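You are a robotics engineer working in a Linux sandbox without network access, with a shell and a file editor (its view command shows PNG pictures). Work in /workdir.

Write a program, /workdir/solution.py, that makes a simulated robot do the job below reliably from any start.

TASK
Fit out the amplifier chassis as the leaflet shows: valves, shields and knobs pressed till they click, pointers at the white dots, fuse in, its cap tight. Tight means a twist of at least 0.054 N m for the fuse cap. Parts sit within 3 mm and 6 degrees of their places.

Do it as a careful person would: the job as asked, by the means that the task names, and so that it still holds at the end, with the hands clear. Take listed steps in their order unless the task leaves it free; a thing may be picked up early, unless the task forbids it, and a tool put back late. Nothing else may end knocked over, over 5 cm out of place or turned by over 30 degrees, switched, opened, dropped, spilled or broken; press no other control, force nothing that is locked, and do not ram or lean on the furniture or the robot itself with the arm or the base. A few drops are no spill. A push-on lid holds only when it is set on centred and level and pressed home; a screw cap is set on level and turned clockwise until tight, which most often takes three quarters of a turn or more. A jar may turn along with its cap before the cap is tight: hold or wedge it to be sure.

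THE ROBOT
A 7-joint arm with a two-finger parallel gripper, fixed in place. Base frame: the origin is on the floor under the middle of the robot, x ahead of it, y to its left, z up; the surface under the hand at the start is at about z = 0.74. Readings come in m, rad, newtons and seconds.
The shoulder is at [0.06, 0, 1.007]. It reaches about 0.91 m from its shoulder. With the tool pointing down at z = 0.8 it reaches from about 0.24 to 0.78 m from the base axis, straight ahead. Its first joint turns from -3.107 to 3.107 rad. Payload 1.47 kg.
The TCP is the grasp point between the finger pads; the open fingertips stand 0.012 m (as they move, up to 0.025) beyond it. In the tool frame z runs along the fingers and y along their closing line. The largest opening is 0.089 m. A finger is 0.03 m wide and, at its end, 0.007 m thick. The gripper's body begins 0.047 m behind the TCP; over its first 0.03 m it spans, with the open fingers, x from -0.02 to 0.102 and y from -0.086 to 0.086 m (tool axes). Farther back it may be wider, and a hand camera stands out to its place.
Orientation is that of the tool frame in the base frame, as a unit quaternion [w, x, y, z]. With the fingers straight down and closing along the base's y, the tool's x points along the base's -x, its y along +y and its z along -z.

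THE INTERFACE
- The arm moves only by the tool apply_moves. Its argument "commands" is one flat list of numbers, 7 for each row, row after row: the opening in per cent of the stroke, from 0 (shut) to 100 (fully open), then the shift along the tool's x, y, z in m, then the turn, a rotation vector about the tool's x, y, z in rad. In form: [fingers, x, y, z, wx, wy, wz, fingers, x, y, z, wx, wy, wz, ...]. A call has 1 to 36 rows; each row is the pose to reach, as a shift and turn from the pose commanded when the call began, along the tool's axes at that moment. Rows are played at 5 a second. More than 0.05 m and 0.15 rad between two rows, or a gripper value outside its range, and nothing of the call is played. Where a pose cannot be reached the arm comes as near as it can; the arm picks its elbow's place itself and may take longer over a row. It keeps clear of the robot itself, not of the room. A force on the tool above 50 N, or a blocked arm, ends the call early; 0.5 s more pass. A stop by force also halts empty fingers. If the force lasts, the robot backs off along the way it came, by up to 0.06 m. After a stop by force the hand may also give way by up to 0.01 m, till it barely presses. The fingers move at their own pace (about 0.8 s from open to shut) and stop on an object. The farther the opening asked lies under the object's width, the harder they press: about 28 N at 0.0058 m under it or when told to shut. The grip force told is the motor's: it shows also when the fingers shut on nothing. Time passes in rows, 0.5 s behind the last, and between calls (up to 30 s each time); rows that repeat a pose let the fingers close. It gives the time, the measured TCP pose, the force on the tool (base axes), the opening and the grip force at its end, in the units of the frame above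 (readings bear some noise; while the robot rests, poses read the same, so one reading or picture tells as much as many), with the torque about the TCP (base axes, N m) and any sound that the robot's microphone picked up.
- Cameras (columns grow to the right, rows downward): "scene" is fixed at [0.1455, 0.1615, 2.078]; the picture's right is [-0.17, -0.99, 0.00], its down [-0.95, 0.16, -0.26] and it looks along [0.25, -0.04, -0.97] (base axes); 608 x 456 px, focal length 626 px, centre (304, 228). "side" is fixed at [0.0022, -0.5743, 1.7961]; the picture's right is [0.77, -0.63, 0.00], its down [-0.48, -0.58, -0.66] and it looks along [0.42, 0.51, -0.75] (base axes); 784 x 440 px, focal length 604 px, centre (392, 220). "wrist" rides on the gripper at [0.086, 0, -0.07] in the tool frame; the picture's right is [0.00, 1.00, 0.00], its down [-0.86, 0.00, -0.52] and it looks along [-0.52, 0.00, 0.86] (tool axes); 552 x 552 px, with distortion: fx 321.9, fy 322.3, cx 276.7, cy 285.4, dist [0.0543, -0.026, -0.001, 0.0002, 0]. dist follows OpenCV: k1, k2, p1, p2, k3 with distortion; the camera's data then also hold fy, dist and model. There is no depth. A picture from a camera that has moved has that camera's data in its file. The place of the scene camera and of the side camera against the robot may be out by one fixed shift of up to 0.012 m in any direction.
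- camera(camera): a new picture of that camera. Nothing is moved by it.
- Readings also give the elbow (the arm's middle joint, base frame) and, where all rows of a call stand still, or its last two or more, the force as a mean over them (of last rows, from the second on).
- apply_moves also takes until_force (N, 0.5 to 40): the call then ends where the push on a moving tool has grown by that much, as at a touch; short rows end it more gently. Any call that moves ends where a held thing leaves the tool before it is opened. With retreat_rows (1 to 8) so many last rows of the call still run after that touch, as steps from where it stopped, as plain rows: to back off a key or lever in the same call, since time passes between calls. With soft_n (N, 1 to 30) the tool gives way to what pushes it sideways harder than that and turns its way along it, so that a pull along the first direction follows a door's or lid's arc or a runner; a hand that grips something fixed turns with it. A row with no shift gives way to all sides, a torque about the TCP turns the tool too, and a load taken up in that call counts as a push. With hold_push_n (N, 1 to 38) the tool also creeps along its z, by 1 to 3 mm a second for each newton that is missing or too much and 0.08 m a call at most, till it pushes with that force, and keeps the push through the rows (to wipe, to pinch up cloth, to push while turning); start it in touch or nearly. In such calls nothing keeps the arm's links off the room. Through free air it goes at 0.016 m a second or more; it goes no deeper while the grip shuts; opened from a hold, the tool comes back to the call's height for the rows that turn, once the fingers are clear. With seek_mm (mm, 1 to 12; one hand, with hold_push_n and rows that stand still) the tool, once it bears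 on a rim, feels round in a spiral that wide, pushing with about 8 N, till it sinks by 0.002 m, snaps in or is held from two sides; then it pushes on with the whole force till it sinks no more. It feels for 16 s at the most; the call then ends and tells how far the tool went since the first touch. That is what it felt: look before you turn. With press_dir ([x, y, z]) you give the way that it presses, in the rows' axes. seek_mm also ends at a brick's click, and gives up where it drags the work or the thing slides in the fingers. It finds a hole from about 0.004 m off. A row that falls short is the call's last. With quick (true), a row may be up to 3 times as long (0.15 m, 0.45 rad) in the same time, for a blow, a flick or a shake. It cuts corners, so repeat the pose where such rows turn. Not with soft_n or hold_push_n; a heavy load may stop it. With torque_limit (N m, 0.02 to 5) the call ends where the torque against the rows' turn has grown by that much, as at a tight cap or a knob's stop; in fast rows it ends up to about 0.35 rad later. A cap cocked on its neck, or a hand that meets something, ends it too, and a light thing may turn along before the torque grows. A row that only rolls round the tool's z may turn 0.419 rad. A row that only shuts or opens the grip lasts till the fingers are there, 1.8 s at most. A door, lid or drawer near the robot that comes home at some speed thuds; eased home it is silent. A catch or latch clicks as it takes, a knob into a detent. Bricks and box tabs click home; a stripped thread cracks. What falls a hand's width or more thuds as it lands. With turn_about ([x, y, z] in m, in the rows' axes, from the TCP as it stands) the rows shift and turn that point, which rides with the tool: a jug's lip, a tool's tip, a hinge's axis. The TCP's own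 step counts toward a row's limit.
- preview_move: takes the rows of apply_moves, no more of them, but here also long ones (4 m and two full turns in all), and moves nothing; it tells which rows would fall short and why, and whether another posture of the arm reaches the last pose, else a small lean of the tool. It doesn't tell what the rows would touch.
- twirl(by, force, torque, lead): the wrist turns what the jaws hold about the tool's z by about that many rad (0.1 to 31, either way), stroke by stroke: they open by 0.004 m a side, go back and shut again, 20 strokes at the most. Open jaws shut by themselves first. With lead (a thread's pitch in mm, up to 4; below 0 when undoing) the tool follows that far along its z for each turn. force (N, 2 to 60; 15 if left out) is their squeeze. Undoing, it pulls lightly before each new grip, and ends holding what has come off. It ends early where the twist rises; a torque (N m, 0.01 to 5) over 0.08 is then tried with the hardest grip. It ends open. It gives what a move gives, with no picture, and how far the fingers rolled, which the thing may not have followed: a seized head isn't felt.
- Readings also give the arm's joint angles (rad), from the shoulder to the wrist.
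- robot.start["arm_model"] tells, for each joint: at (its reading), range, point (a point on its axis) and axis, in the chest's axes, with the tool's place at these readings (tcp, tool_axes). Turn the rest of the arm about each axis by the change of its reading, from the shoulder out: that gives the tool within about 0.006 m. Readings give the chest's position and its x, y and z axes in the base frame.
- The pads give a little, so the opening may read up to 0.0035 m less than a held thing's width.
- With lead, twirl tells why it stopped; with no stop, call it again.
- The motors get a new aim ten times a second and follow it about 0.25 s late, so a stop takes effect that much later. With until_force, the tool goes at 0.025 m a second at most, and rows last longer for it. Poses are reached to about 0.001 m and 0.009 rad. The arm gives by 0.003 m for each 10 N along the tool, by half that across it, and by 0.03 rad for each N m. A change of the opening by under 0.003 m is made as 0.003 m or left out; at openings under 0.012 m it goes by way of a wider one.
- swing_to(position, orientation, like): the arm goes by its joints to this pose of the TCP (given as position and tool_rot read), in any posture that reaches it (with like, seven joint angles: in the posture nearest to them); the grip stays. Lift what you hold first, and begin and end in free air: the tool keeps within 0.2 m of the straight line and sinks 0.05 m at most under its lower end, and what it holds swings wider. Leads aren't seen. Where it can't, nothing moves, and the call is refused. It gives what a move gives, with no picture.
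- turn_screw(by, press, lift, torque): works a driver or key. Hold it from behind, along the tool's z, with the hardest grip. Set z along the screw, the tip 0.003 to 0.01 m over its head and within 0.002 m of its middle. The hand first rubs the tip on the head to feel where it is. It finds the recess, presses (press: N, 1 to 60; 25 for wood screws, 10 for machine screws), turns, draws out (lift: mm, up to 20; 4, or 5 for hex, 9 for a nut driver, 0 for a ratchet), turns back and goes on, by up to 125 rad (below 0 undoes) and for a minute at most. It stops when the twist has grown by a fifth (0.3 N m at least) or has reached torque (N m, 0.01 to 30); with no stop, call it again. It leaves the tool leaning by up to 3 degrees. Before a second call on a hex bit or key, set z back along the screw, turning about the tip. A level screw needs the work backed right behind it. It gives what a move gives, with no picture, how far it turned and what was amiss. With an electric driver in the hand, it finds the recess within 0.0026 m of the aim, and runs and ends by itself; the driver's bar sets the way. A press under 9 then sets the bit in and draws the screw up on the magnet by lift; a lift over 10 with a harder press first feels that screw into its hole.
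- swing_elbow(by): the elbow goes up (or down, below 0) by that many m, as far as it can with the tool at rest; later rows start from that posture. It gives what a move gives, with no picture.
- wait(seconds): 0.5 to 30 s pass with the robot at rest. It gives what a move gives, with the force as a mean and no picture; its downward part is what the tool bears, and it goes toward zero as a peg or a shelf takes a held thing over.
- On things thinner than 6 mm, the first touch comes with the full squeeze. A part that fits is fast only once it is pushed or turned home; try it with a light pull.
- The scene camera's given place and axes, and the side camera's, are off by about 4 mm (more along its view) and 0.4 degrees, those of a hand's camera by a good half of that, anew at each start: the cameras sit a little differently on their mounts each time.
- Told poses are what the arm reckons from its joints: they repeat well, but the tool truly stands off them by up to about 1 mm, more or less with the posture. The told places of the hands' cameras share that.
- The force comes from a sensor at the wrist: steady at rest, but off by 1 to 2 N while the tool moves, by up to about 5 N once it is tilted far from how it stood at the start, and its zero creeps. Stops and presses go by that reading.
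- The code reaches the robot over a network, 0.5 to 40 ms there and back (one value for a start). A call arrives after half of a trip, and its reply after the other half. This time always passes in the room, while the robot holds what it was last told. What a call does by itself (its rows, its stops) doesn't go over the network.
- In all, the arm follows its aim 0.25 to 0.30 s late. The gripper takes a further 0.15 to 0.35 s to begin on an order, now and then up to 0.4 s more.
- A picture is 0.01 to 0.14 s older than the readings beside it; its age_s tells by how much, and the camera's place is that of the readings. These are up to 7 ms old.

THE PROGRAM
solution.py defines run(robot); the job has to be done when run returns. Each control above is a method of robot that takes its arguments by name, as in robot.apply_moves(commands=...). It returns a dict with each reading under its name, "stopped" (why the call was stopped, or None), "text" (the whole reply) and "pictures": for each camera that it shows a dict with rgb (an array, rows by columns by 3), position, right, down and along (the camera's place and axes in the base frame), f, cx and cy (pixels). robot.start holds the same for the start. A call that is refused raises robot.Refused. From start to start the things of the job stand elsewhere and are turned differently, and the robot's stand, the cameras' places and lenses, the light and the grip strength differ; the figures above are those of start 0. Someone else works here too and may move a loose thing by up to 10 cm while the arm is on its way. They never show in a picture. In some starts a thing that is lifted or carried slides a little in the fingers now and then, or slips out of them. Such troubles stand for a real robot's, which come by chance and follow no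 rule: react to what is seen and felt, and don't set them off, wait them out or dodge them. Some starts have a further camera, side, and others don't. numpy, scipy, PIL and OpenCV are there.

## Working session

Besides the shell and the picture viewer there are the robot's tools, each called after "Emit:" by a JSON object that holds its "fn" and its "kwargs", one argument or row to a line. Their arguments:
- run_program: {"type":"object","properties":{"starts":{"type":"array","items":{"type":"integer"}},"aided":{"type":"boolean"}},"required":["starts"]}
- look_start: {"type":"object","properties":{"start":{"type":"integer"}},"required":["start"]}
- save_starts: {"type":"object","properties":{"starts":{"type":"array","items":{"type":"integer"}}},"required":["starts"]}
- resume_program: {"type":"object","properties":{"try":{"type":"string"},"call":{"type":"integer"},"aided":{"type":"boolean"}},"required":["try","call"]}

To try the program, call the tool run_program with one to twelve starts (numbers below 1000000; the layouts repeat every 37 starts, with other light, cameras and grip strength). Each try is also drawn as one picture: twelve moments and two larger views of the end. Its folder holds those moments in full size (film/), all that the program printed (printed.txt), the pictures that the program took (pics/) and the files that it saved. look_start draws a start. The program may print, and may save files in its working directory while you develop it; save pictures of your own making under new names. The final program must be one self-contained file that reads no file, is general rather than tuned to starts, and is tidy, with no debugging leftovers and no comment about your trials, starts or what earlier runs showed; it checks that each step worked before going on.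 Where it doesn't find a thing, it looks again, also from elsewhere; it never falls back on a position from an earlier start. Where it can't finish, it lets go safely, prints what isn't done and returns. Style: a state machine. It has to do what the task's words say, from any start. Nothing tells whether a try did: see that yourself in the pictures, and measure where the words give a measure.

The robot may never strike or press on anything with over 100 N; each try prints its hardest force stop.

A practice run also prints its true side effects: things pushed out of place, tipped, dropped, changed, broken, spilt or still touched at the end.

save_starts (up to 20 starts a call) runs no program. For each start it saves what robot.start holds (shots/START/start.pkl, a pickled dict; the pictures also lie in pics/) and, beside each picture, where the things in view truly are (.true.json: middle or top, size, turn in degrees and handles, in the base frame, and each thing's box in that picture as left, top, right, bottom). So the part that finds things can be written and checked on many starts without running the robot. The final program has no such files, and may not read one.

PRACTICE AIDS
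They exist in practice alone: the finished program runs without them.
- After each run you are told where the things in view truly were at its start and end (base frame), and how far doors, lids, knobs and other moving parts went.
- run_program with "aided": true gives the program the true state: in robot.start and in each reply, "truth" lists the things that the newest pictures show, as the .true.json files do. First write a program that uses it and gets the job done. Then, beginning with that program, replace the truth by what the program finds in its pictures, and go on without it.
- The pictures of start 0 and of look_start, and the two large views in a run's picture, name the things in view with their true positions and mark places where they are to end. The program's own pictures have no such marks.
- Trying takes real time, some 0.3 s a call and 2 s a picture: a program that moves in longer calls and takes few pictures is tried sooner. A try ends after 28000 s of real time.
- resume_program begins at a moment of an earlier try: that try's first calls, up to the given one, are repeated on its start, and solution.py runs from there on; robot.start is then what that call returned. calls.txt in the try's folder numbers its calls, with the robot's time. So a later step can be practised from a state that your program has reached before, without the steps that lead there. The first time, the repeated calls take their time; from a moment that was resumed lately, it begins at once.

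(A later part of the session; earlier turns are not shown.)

View /workdir/tmp/sc0.png

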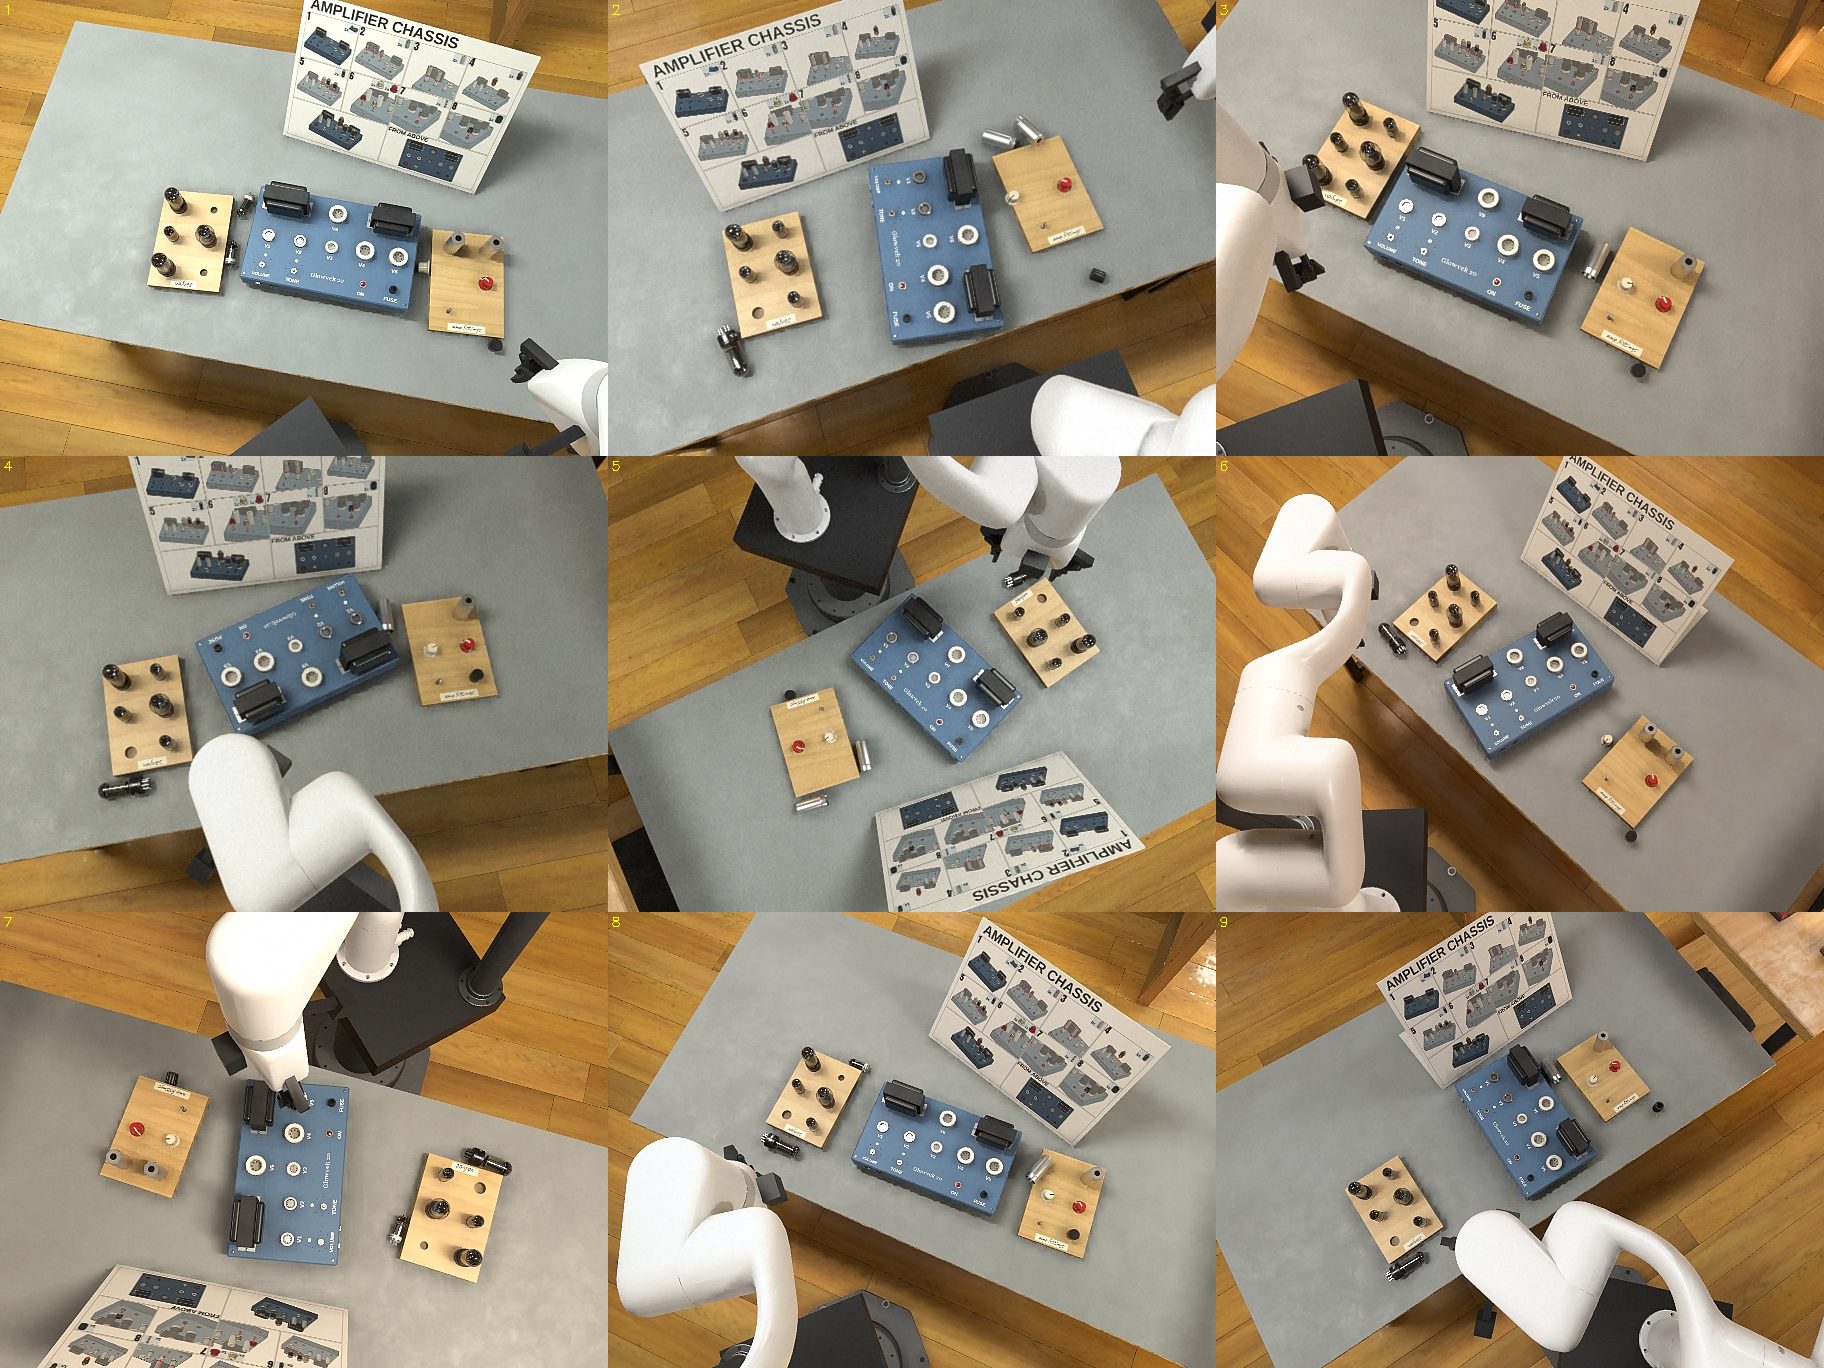

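View /workdir/tmp/wr0.png

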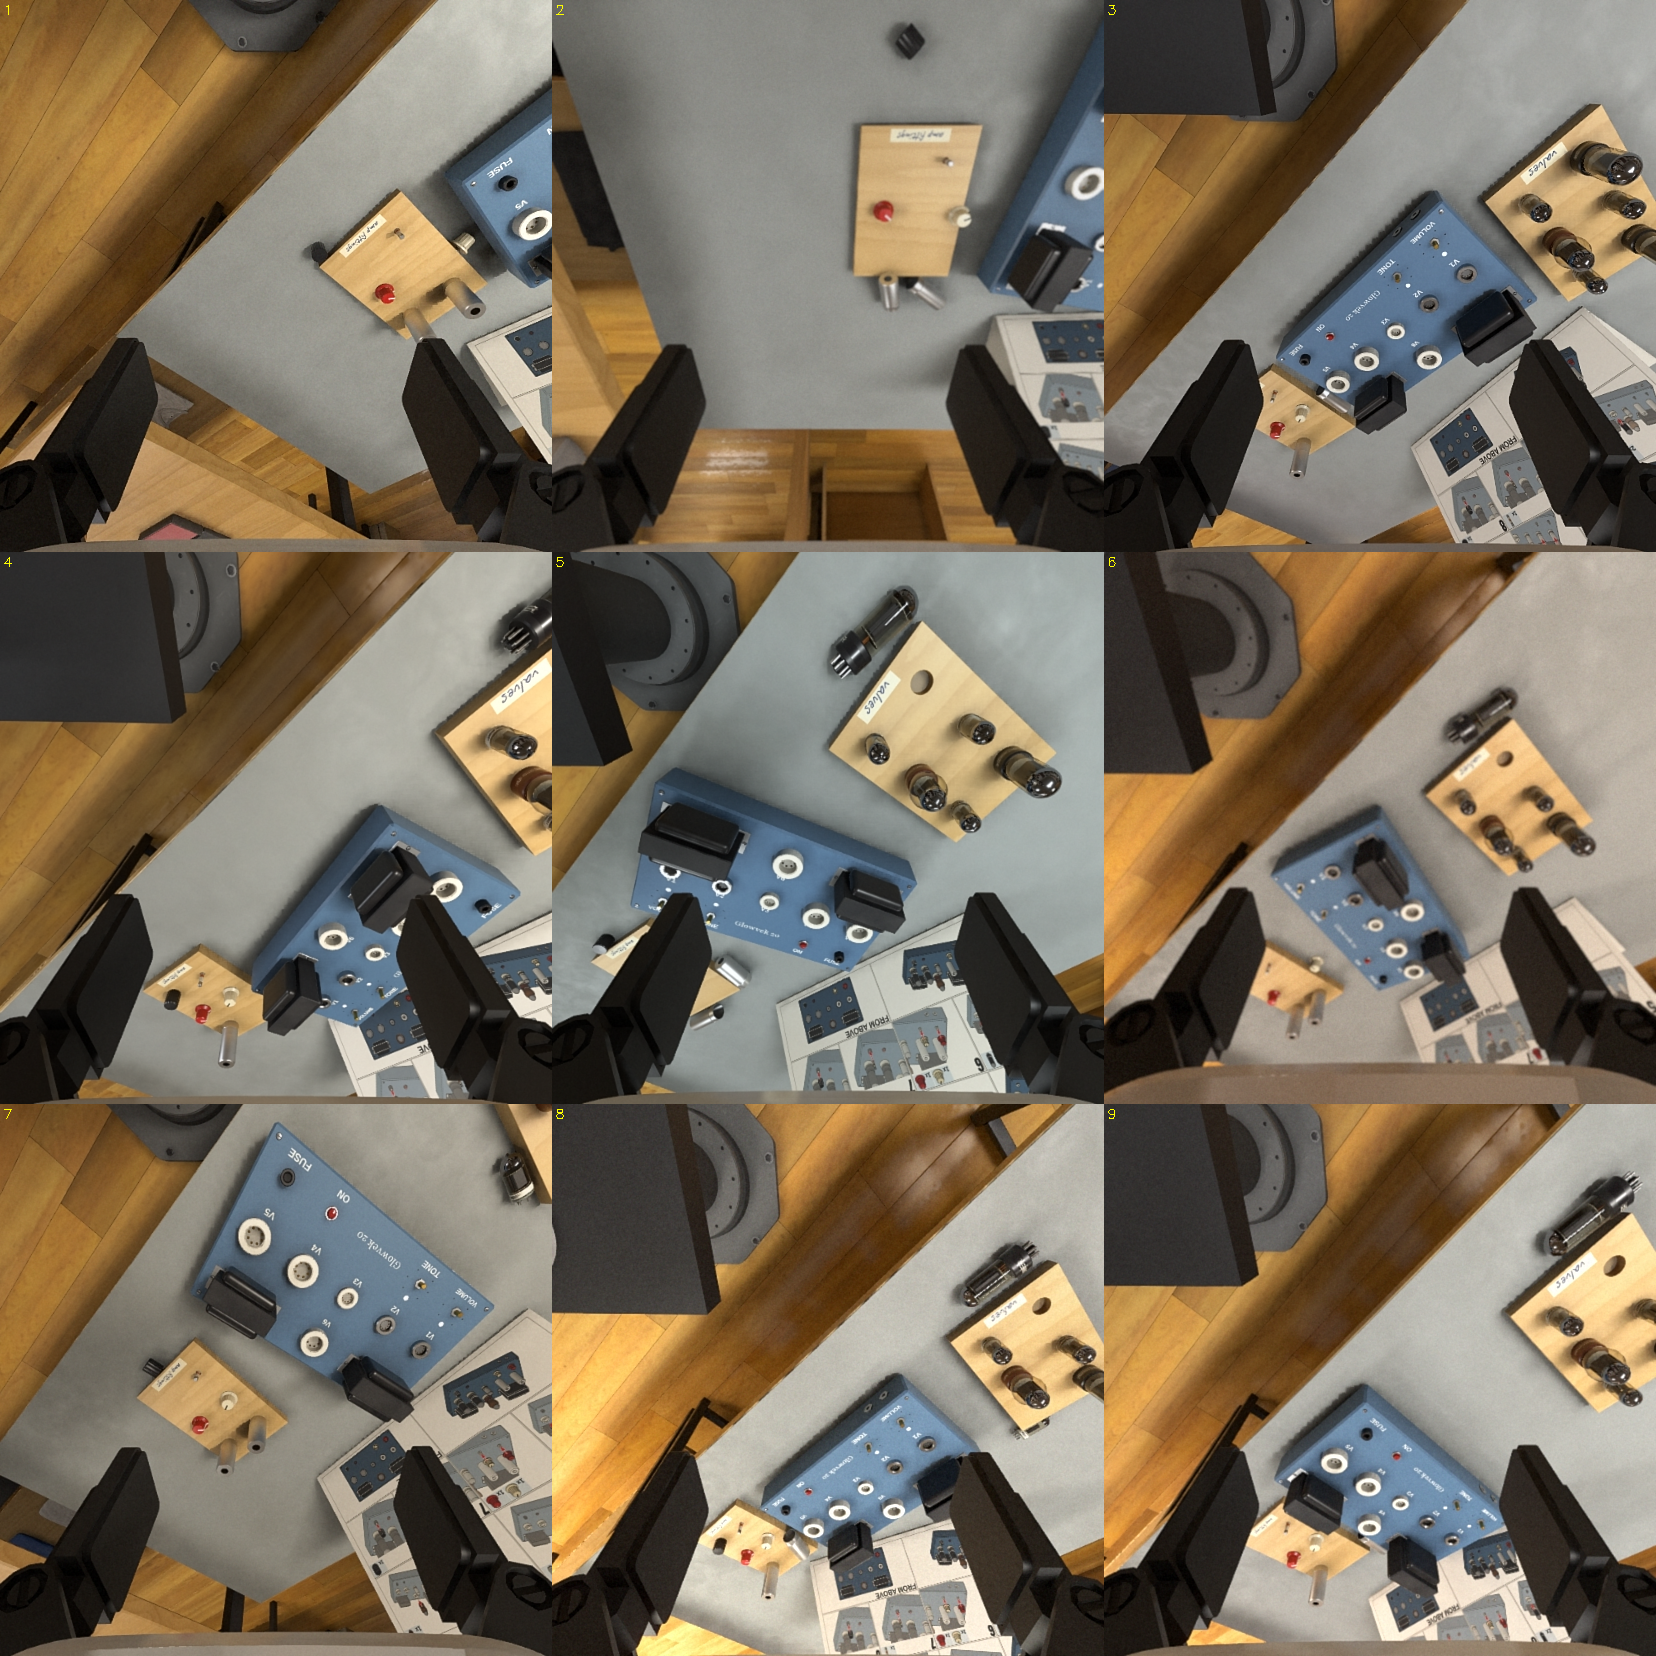

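View /workdir/tmp/sc1.png

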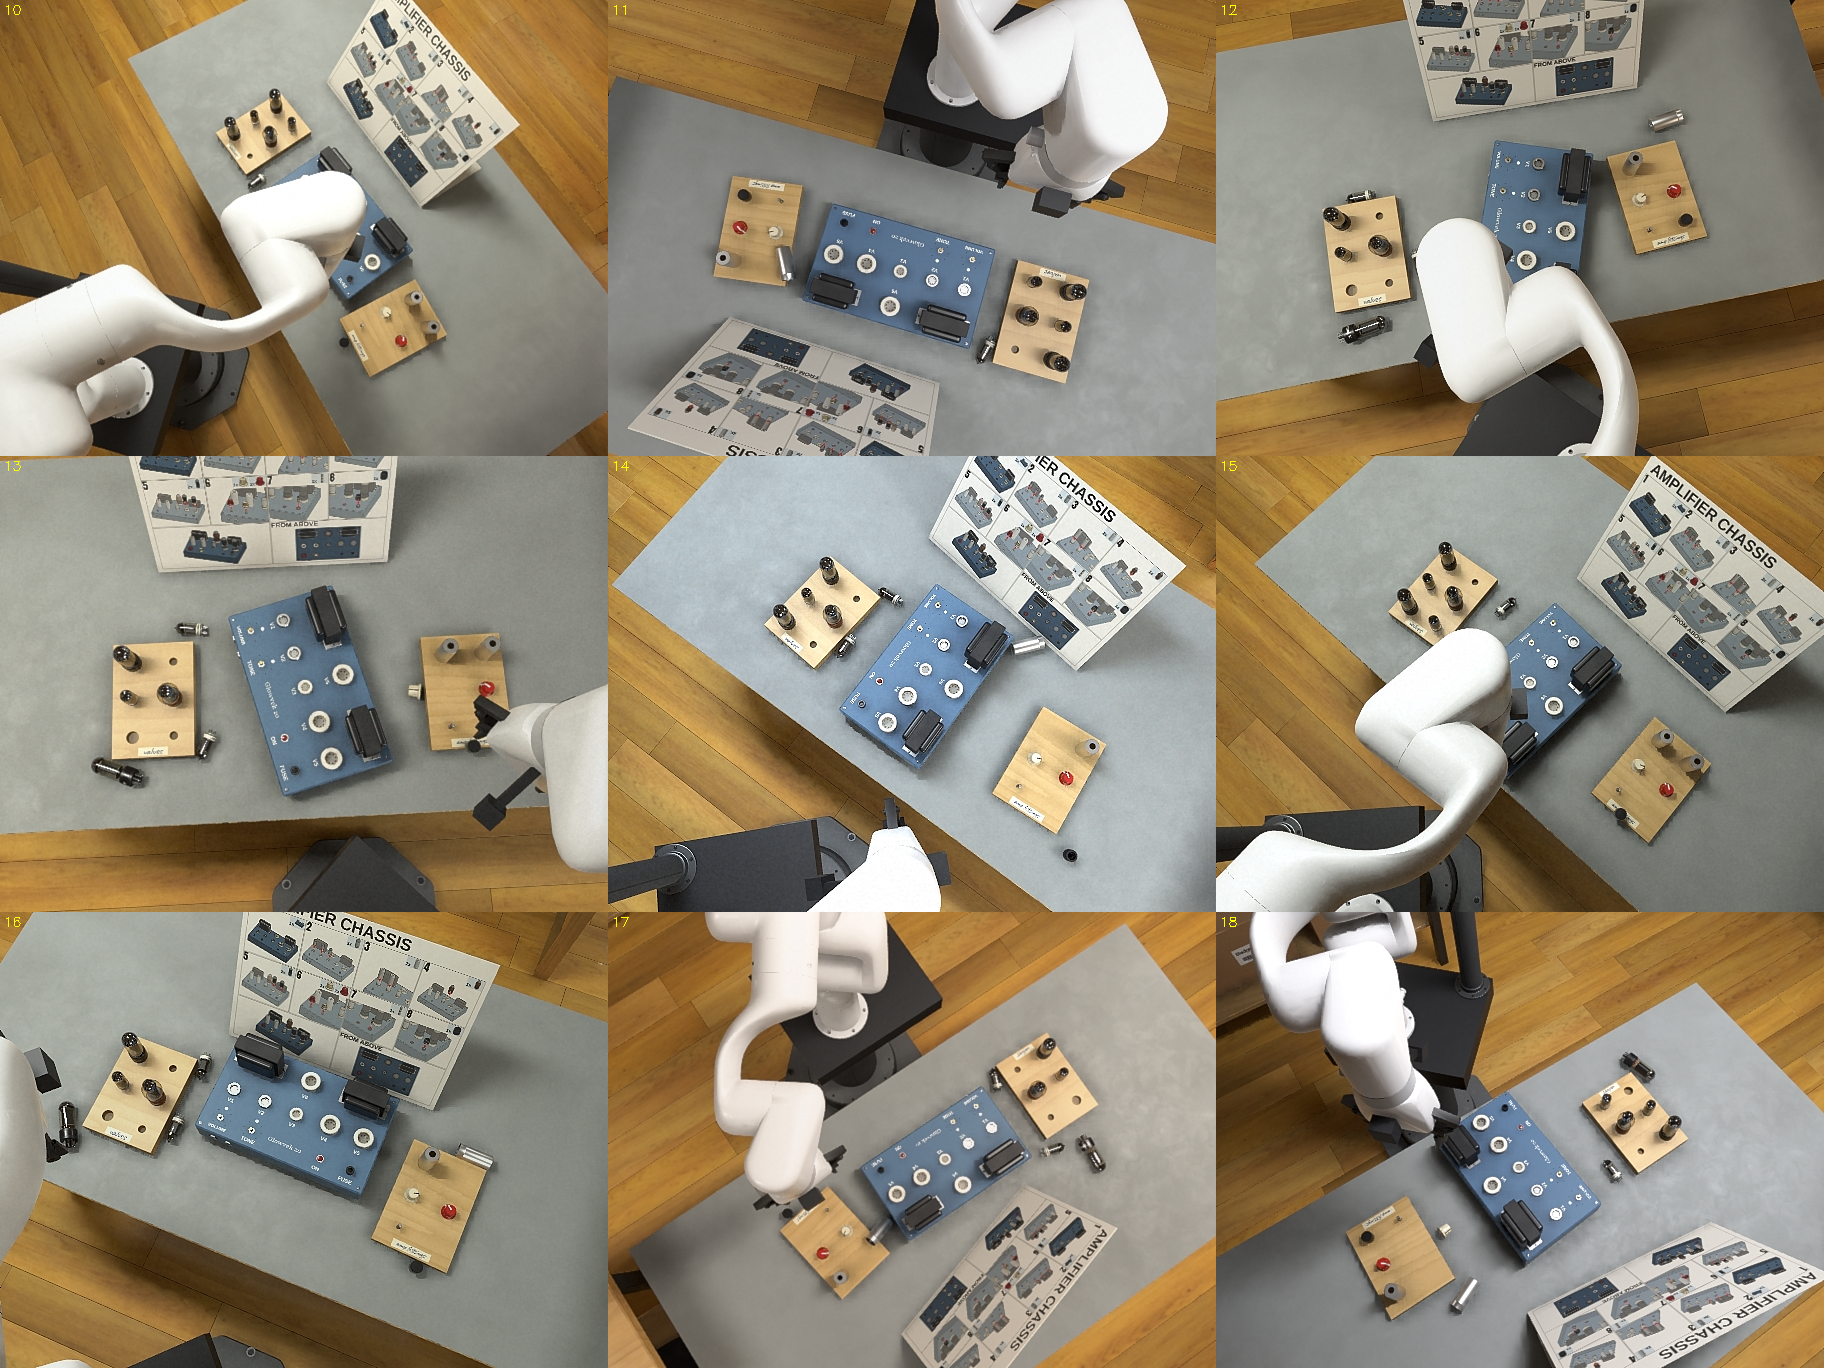

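View /workdir/tmp/sc2.png

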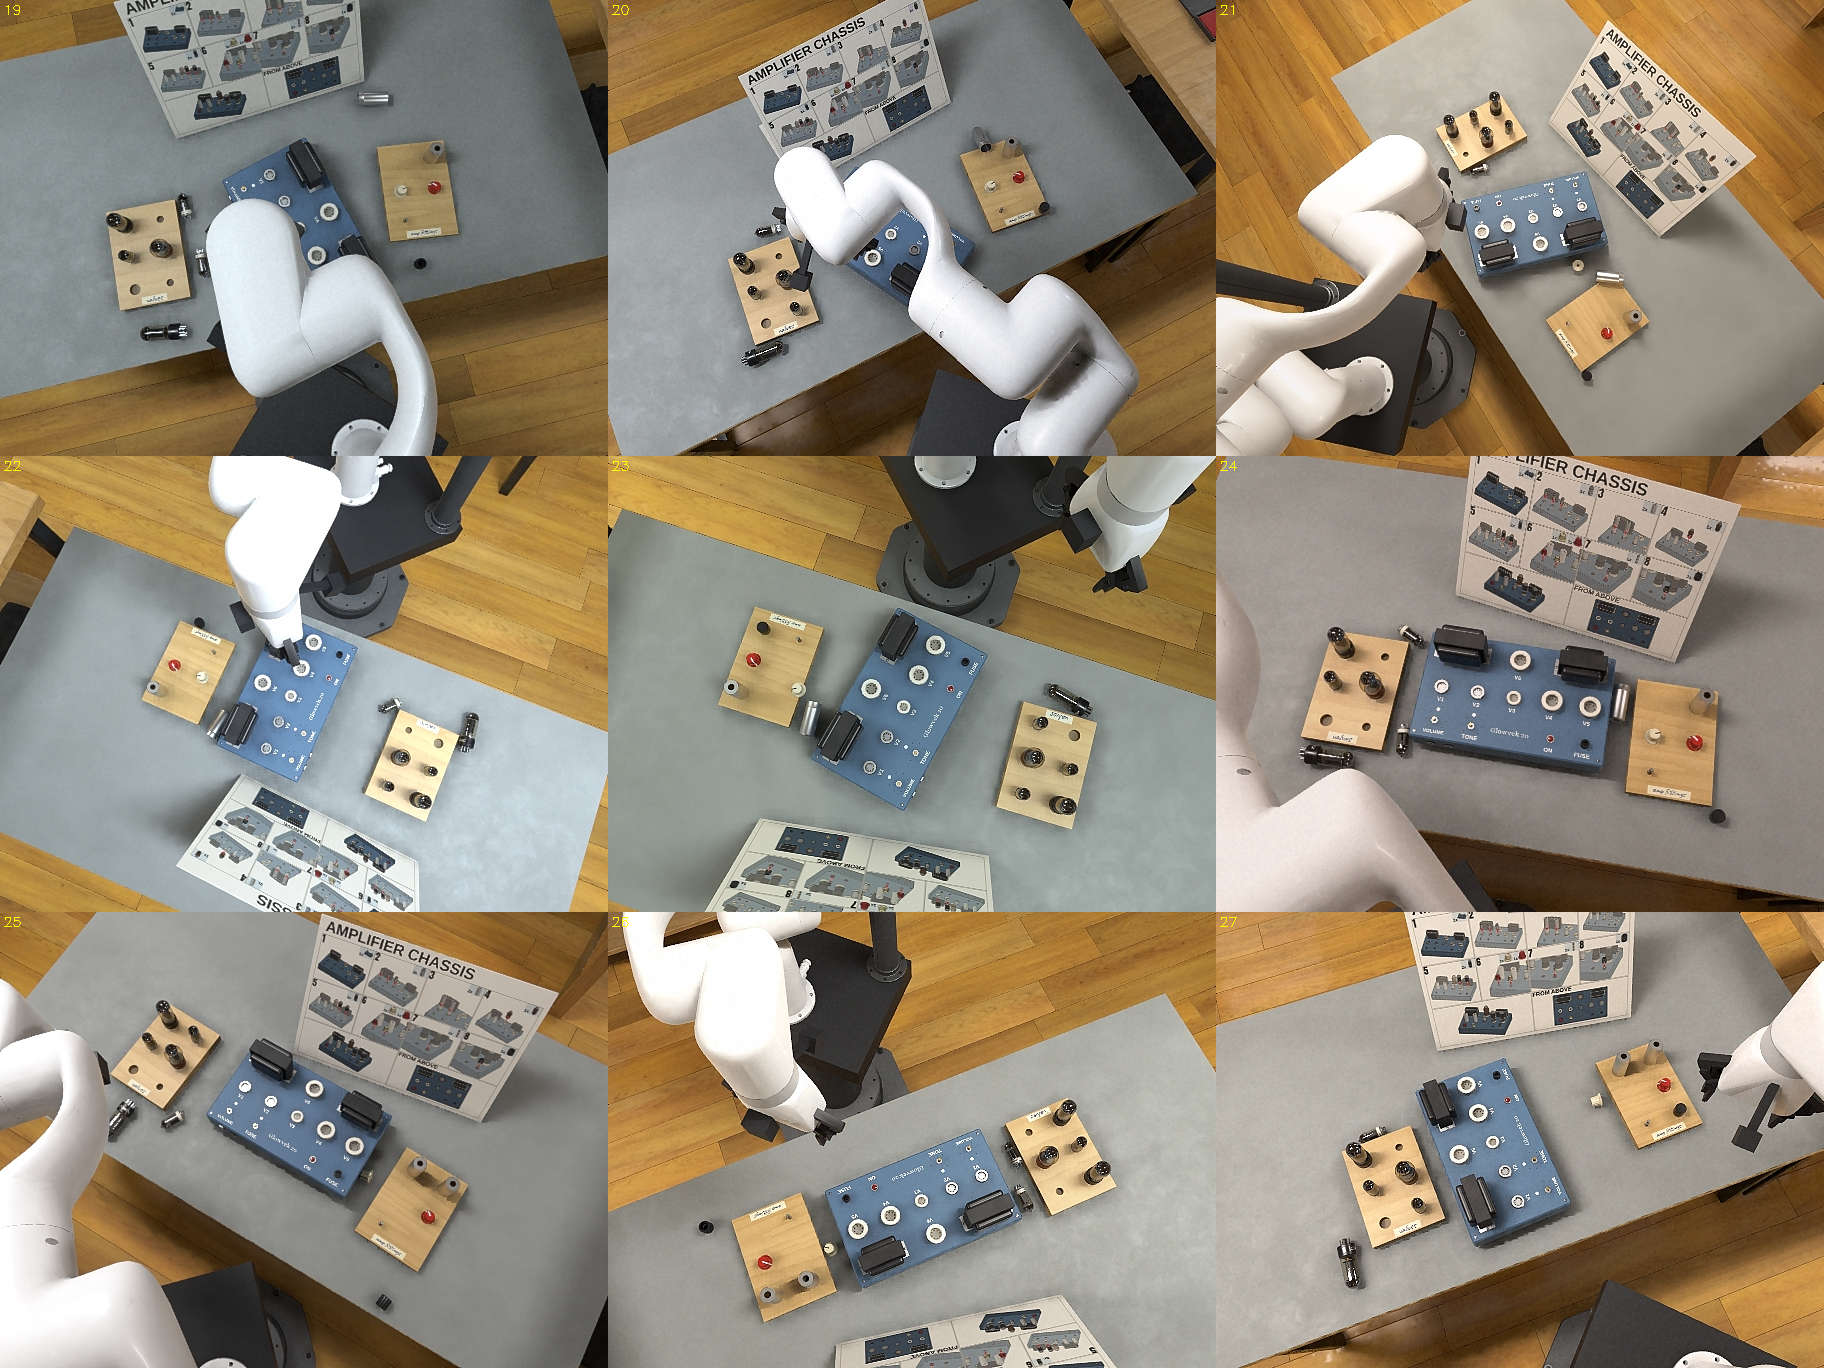

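View /workdir/tmp/sc3.png

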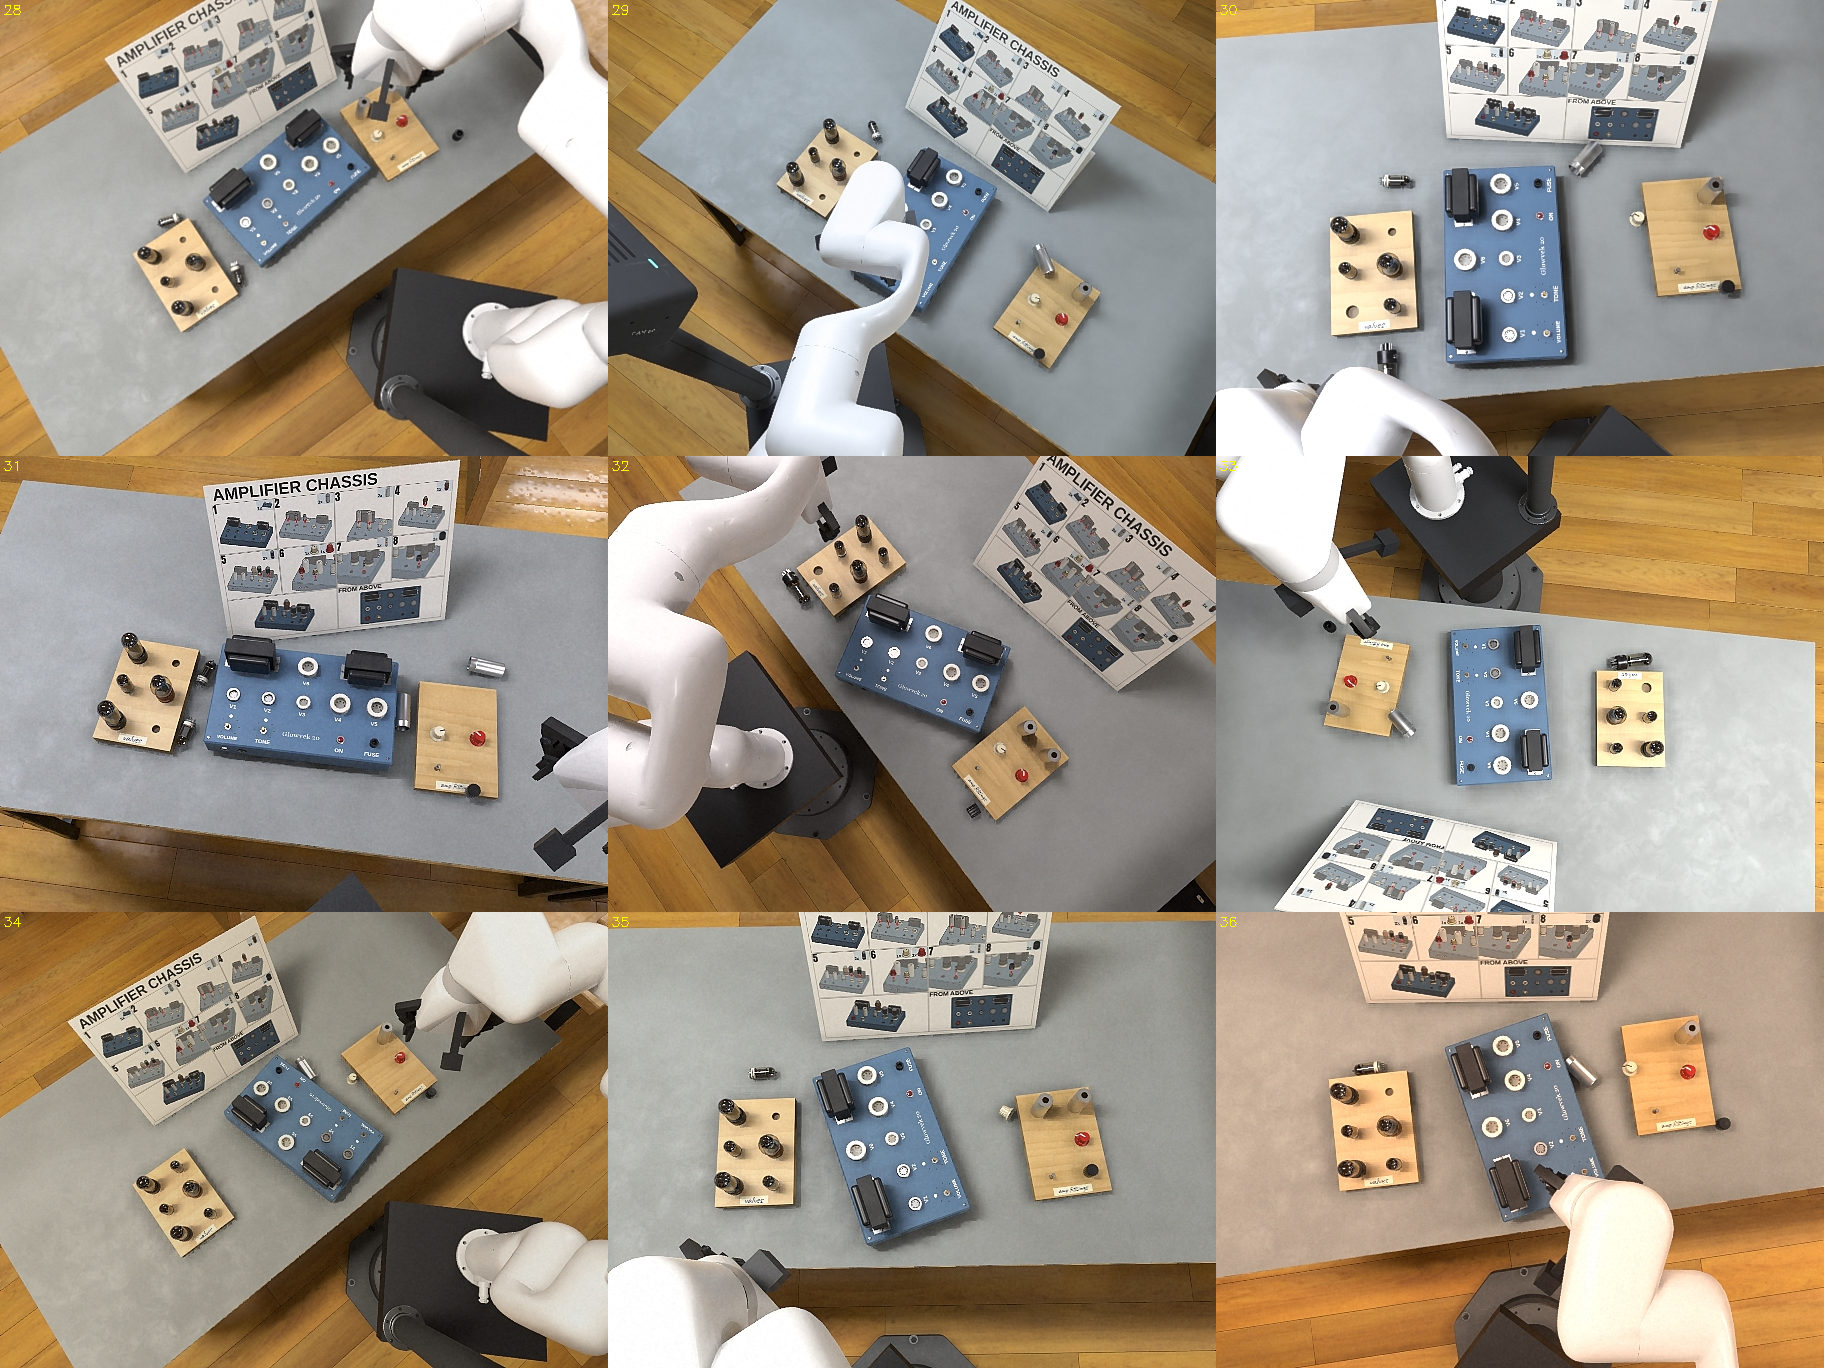

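```bash
cd /workdir; cat > tmp/truth.py <<'E'
import json,pickle,numpy as np,os
def truth(i):
    th={}
    for j in (i%37,i%37+37,i%37+74,i%37+111):
      for c in ['scene','side','wrist']:
        f=f'/workdir/shots/{j}/pics/000_{c}.true.json'
        if not os.path.exists(f): continue
        for t in json.load(open(f))['things']:
            if not any(k[0]==t['name'] and np.linalg.norm(np.array(k[1])-t['centre'])<0.012 for k in th):
                th[(t['name'],tuple(t['centre']))]=t
    return [t for k,t in sorted(th.items())]
if __name__=='__main__':
  for i in range(37):
    T=truth(i)
    ch=[t for t in T if t['name']=='amplifier chassis'][0]
    a=np.radians(ch['yaw']);R=np.array([[np.cos(a),np.sin(a)],[-np.sin(a),np.cos(a)]])
    s=''
    for t in T:
        if t['tilt']>3 or (t['foot_top_z'][0]<0.743 and t['size'][0]<0.1):
            p=R@(np.array(t['centre'][:2])-ch['centre'][:2])
            d=np.linalg.norm(np.maximum(np.abs(p)-[.16,.095],0))
            s+=f" {t['name'].replace('valve shield','shield').replace(' output valve','').replace(' valve','').replace(' knob','').replace('fuse ','')}(t{t['tilt']},d{d*1000:.0f},r{np.hypot(t['centre'][0]-.06,t['centre'][1]):.2f})"
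    print(i,len(T),s)
  print(set(t['name'] for i in range(37) for t in truth(i)))
  print(set(k for i in range(37) for t in truth(i) for k in t))
E
python3 tmp/truth.py
```

```text
0 15  cream(t0,d49,r0.46)
1 15  cream(t101,d25,r0.51) cap(t0,d175,r0.45) small(t90,d32,r0.54) small(t90,d29,r0.63)
2 15  black(t92,d267,r0.58) cap(t89,d188,r0.27) shield(t73,d131,r0.55) shield(t90,d75,r0.54)
3 14  cap(t0,d173,r0.54) shield(t90,d45,r0.60)
4 14  black(t92,d214,r0.55) shield(t90,d25,r0.64)
5 14  black(t92,d207,r0.52) cap(t0,d153,r0.41) shield(t90,d127,r0.55) shield(t90,d276,r0.64)
6 14  black(t92,d173,r0.60) cream(t0,d96,r0.60) cap(t0,d288,r0.54)
7 14  black(t92,d267,r0.48) cap(t88,d148,r0.46) small(t90,d109,r0.55)
8 14  black(t92,d164,r0.58) small(t90,d82,r0.74) shield(t90,d61,r0.64)
9 14  black(t92,d298,r0.59) cap(t180,d204,r0.53) shield(t90,d35,r0.67)
10 14  cap(t0,d92,r0.50) small(t90,d44,r0.56)
11 14  small(t90,d34,r0.55) shield(t90,d55,r0.51)
12 14  black(t92,d198,r0.48) small(t90,d107,r0.49) small(t90,d244,r0.66) shield(t90,d173,r0.69)
13 14  black(t92,d256,r0.59) cream(t100,d82,r0.47) small(t90,d101,r0.51) small(t90,d71,r0.69)
14 14  cap(t180,d319,r0.58) small(t90,d78,r0.59) small(t90,d70,r0.72) shield(t90,d34,r0.76)
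15 14  small(t90,d77,r0.69)
16 13  black(t92,d241,r0.66) cap(t0,d149,r0.51) small(t90,d45,r0.60) small(t90,d50,r0.73) shield(t90,d162,r0.73)
17 14  black(t92,d140,r0.65) cap(t0,d186,r0.47) small(t90,d42,r0.39) small(t90,d57,r0.57) shield(t111,d42,r0.51)
18 14  black(t92,d293,r0.61) cream(t101,d90,r0.53) small(t90,d77,r0.64) shield(t90,d127,r0.67)
19 14  black(t92,d240,r0.45) cap(t180,d83,r0.38) small(t90,d113,r0.49) small(t90,d90,r0.60) shield(t90,d176,r0.72)
20 14  black(t92,d252,r0.57) small(t90,d90,r0.72) shield(t111,d230,r0.69)
21 13  cream(t180,d30,r0.56) cap(t0,d277,r0.50) small(t90,d87,r0.58) shield(t90,d76,r0.62)
22 14  black(t92,d298,r0.66) cap(t0,d166,r0.51) small(t90,d119,r0.56) shield(t90,d21,r0.67)
23 14  black(t92,d174,r0.55) shield(t90,d44,r0.59)
24 13  black(t92,d142,r0.48) cap(t0,d200,r0.48) small(t90,d16,r0.45) small(t90,d47,r0.64) shield(t90,d18,r0.54)
25 13  black(t92,d187,r0.57) cream(t101,d13,r0.49) cap(t88,d203,r0.34) small(t90,d76,r0.53)
26 14  cream(t0,d31,r0.55) cap(t180,d236,r0.51) small(t90,d47,r0.59) small(t90,d28,r0.66)
27 14  black(t92,d221,r0.66) cream(t100,d139,r0.55) small(t90,d108,r0.76)
28 15  cap(t180,d226,r0.45) small(t90,d47,r0.56) small(t90,d85,r0.74)
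29 15  small(t90,d83,r0.55) small(t90,d134,r0.73) shield(t90,d162,r0.57)
30 14  black(t92,d99,r0.53) cream(t0,d141,r0.53) small(t90,d88,r0.76) shield(t90,d64,r0.65)
31 14  small(t90,d42,r0.58) small(t90,d28,r0.66) shield(t90,d17,r0.51) shield(t90,d169,r0.63)
32 13  black(t92,d164,r0.38) cap(t89,d157,r0.45)
33 14  black(t92,d191,r0.59) cap(t180,d268,r0.39) shield(t73,d113,r0.54)
34 14  cream(t0,d82,r0.51) cap(t0,d173,r0.40) shield(t90,d27,r0.59)
35 13  cream(t101,d133,r0.65) small(t90,d107,r0.79)
36 14  cap(t0,d238,r0.62) small(t90,d145,r0.73) shield(t90,d26,r0.64)
{'valve block', 'brown rectifier valve', 'cream knob', 'amplifier fuse', 'small valve', 'valve shield', 'red knob', 'amplifier chassis', 'black output valve', 'amplifier leaflet', 'fittings block', 'fuse cap'}
{'centre', 'box', 'name', 'tilt', 'foot_top_z', 'yaw', 'size'}
```

Emit:
{"fn": "look_start", "kwargs": {
  "start": 11
}}

```text
clock: 0.0
position: [0.336, 0.1547, 1.0875]
tool_rot: [0.0, 0.0, 1.0, 0.0]
wrist_force: [0.0, 0.0, 0.0]
torque: [0.0, 0.0, 0.0]
gripper_width: 0.0888
grip_force: 0.1
joint angles: [1.122, -0.62, -0.428, 2.189, -0.243, 1.531, -2.365]
elbow: [0.0229, -0.1281, 1.273]
chest position: [0.0001, 0.0001, 1.0069]
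chest axes: [[1.0, -0.0002, 0.0], [0.0002, 1.0, 0.0], [0.0, 0.0, 1.0]]
pictures: runs/003_start11/pics/000_scene.png, runs/003_start11/pics/000_wrist.png, runs/003_start11/pics/000_side.png
```

```bash
cd /workdir; python3 - <<'E'
import sys; sys.path.insert(0,'tmp')
from truth import *
for i in range(37):
    T=truth(i)
    for t in T:
        if 'leaflet' in t['name']: print(i,t,[ (u['name'],u['centre'],u['yaw']) for u in T if 'block' in u['name']])
for t in truth(11): print(t)
import pickle
for i in range(0,40,3):
    d=pickle.load(open(f'shots/{i}/start.pkl','rb'));w=d['pictures']['wrist']
    print(i,np.round(w['position']-d['position'],4),w['right'],w['along'],w['f'],w.get('fy'),w['cx'],w['cy'],w.get('dist'),w['rgb'].shape,d['chest position'],d['pictures']['scene']['position'],d['pictures']['scene']['f'],d['pictures']['side']['position'],d['pictures']['side']['f'])
E
```

```text
28 {'name': 'amplifier leaflet', 'centre': [0.503, 0.639, 0.873], 'size': [0.42, 0.193, 0.265], 'yaw': -45.0, 'tilt': 0, 'foot_top_z': [0.74, 1.005], 'box': [105, 0, 337, 173]} [('fittings block', [0.471, 0.283, 0.748], -48.0)]
{'name': 'amplifier chassis', 'centre': [0.485, 0.0, 0.796], 'size': [0.32, 0.19, 0.113], 'yaw': -90.0, 'tilt': 0, 'foot_top_z': [0.74, 0.853], 'box': [194, 204, 387, 349]}
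{'name': 'amplifier fuse', 'centre': [0.41, -0.263, 0.761], 'size': [0.006, 0.006, 0.032], 'yaw': -82.0, 'tilt': 0, 'foot_top_z': [0.745, 0.777]}
{'name': 'black output valve', 'centre': [0.427, 0.316, 0.795], 'size': [0.032, 0.032, 0.091], 'yaw': -90.0, 'tilt': 0, 'foot_top_z': [0.75, 0.841], 'box': [451, 283, 479, 301]}
{'name': 'black output valve', 'centre': [0.557, 0.316, 0.795], 'size': [0.032, 0.032, 0.091], 'yaw': -90.0, 'tilt': 0, 'foot_top_z': [0.75, 0.841], 'box': [435, 351, 463, 373]}
{'name': 'brown rectifier valve', 'centre': [0.493, 0.246, 0.792], 'size': [0.037, 0.037, 0.085], 'yaw': -90.0, 'tilt': 0, 'foot_top_z': [0.75, 0.835], 'box': [407, 306, 431, 327]}
{'name': 'cream knob', 'centre': [0.471, -0.255, 0.766], 'size': [0.025, 0.025, 0.02], 'yaw': -152.0, 'tilt': 0, 'foot_top_z': [0.756, 0.776], 'box': [161, 226, 175, 240]}
{'name': 'fuse cap', 'centre': [0.42, -0.333, 0.767], 'size': [0.022, 0.022, 0.023], 'yaw': -82.0, 'tilt': 0, 'foot_top_z': [0.756, 0.779], 'box': [129, 189, 144, 202]}
{'name': 'red knob', 'centre': [0.481, -0.324, 0.766], 'size': [0.025, 0.025, 0.02], 'yaw': -32.0, 'tilt': 0, 'foot_top_z': [0.756, 0.776], 'box': [125, 221, 140, 235]}
{'name': 'small valve', 'centre': [0.428, 0.246, 0.784], 'size': [0.022, 0.022, 0.057], 'yaw': -90.0, 'tilt': 0, 'foot_top_z': [0.755, 0.813], 'box': [418, 276, 435, 288]}
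{'name': 'small valve', 'centre': [0.492, 0.316, 0.784], 'size': [0.022, 0.022, 0.057], 'yaw': -90.0, 'tilt': 0, 'foot_top_z': [0.755, 0.813], 'box': [446, 320, 464, 333]}
{'name': 'small valve', 'centre': [0.576, 0.194, 0.751], 'size': [0.022, 0.022, 0.057], 'yaw': -15.0, 'tilt': 90, 'foot_top_z': [0.74, 0.762], 'box': [367, 335, 387, 364]}
{'name': 'valve block', 'centre': [0.493, 0.281, 0.751], 'size': [0.14, 0.2, 0.022], 'yaw': -90.0, 'tilt': 0, 'foot_top_z': [0.74, 0.762], 'box': [383, 260, 481, 384]}
{'name': 'valve shield', 'centre': [0.523, -0.215, 0.77], 'size': [0.028, 0.028, 0.062], 'yaw': 98.0, 'tilt': 90, 'foot_top_z': [0.756, 0.784], 'box': [167, 246, 188, 281]}
{'name': 'valve shield', 'centre': [0.545, -0.315, 0.787], 'size': [0.028, 0.028, 0.062], 'yaw': -82.0, 'tilt': 0, 'foot_top_z': [0.756, 0.818], 'box': [108, 250, 134, 268]}
0 [-0.0858 -0.0002  0.0697] [ 1.6e-03  1.0e+00 -9.0e-04] [ 0.5171 -0.0016 -0.856 ] 321.9 322.3 276.7 285.4 [ 0.0543 -0.026  -0.001   0.0002  0.    ] (552, 552, 3) [0.0, 0.0001, 1.0069] [0.1455 0.1615 2.078 ] 626.4 [ 0.0022 -0.5743  1.7961] 604.4
3 [-0.0856 -0.0003  0.0696] [-4.0e-04  1.0e+00  1.2e-03] [ 0.5181  0.0012 -0.8553] 321.9 322.3 276.7 285.4 [ 0.0543 -0.026  -0.001   0.0002  0.    ] (552, 552, 3) [-0.0001, -0.0001, 1.007] [0.3926 0.0624 1.7128] 571.9 [ 0.8917 -0.1937  1.3793] 472.4
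6 [-0.0854  0.0003  0.0694] [-7.e-04  1.e+00 -3.e-04] [ 5.172e-01  1.000e-04 -8.558e-01] 321.9 322.3 276.7 285.4 [ 0.0543 -0.026  -0.001   0.0002  0.    ] (552, 552, 3) [-0.0, 0.0001, 1.0069] [ 0.3487 -0.0306  2.0524] 626.4 [ 0.7503 -0.2052  1.3705] 461.4
9 [-0.0855 -0.0006  0.0701] [-0.0024  1.      0.0019] [ 0.5168  0.0029 -0.8561] 321.9 322.3 276.7 285.4 [ 0.0543 -0.026  -0.001   0.0002  0.    ] (552, 552, 3) [-0.0001, 0.0, 1.0069] [0.1485 0.3451 1.7663] 441.6 [ 0.6573 -0.1217  1.5655] 417.0
12 [-0.0857  0.0001  0.0696] [-0.0018  1.      0.0014] [ 0.5165  0.0021 -0.8563] 321.9 322.3 276.7 285.4 [ 0.0543 -0.026  -0.001   0.0002  0.    ] (552, 552, 3) [-0.0, -0.0, 1.0071] [0.1852 0.2252 1.7936] 554.0 [ 0.5446 -0.5897  1.7229] 604.4
15 [-0.0855  0.0002  0.07  ] [ 5.e-04  1.e+00 -2.e-03] [ 0.5157 -0.0019 -0.8568] 321.9 322.3 276.7 285.4 [ 0.0543 -0.026  -0.001   0.0002  0.    ] (552, 552, 3) [0.0001, -0.0, 1.007] [0.3592 0.1751 1.7456] 499.1 [-0.1509  0.7764  1.4751] 470.8
18 [-0.0857 -0.0003  0.0696] [-1.7e-03  1.0e+00 -8.0e-04] [ 5.155e-01  3.000e-04 -8.569e-01] 321.9 322.3 276.7 285.4 [ 0.0543 -0.026  -0.001   0.0002  0.    ] (552, 552, 3) [-0.0, -0.0001, 1.0069] [0.6808 0.4566 1.7497] 489.5 [-0.2901  0.6513  1.4697] 419.3
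21 [-0.0859  0.0002  0.0698] [1.4e-03 1.0e+00 5.0e-04] [ 5.175e-01 -4.000e-04 -8.557e-01] 321.9 322.3 276.7 285.4 [ 0.0543 -0.026  -0.001   0.0002  0.    ] (552, 552, 3) [0.0001, -0.0001, 1.0071] [0.3862 0.1721 1.7477] 413.8 [ 0.7489 -0.1903  1.3863] 444.2
24 [-0.0862  0.      0.0697] [ 8.e-04  1.e+00 -7.e-04] [ 0.5165 -0.001  -0.8563] 321.9 322.3 276.7 285.4 [ 0.0543 -0.026  -0.001   0.0002  0.    ] (552, 552, 3) [-0.0, -0.0, 1.0071] [0.1891 0.0997 1.7559] 608.5 [ 0.3653 -0.9292  1.9406] 604.4
27 [-0.0855 -0.0002  0.07  ] [-7.0e-04  1.0e+00 -1.8e-03] [ 0.5165 -0.0012 -0.8562] 321.9 322.3 276.7 285.4 [ 0.0543 -0.026  -0.001   0.0002  0.    ] (552, 552, 3) [0.0001, 0.0, 1.0069] [0.0148 0.3149 1.7329] 525.0 [-0.3943  0.7529  1.3665] 442.0
30 [-0.0853  0.0001  0.0696] [-3.0e-04  1.0e+00 -1.6e-03] [ 0.5158 -0.0012 -0.8567] 321.9 322.3 276.7 285.4 [ 0.0543 -0.026  -0.001   0.0002  0.    ] (552, 552, 3) [0.0001, 0.0, 1.007] [0.0877 0.3278 1.7622] 608.3 [-0.3947  0.7759  1.3896] 491.3
33 [-0.0857  0.0001  0.0696] [1.0e-04 1.0e+00 2.5e-03] [ 0.5181  0.0021 -0.8553] 321.9 322.3 276.7 285.4 [ 0.0543 -0.026  -0.001   0.0002  0.    ] (552, 552, 3) [-0.0, -0.0002, 1.0069] [0.3201 0.6303 1.8108] 503.9 [-0.5558  0.6363  1.839 ] 604.4
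36 [-0.0857 -0.0007  0.0698] [-2.e-03  1.e+00 -3.e-04] [ 5.172e-01  8.000e-04 -8.558e-01] 321.9 322.3 276.7 285.4 [ 0.0543 -0.026  -0.001   0.0002  0.    ] (552, 552, 3) [0.0001, 0.0, 1.007] [0.3744 0.3378 1.7915] 580.3 [-0.1115  0.6094  1.5239] 476.7
39 [-0.0857  0.0002  0.0695] [ 3.0e-04  1.0e+00 -1.9e-03] [ 0.5155 -0.0016 -0.8569] 321.9 322.3 276.7 285.4 [ 0.0543 -0.026  -0.001   0.0002  0.    ] (552, 552, 3) [0.0, -0.0001, 1.007] [0.4792 0.1189 1.7964] 511.5 [ 0.2346 -0.5497  1.3776] 520.8
```

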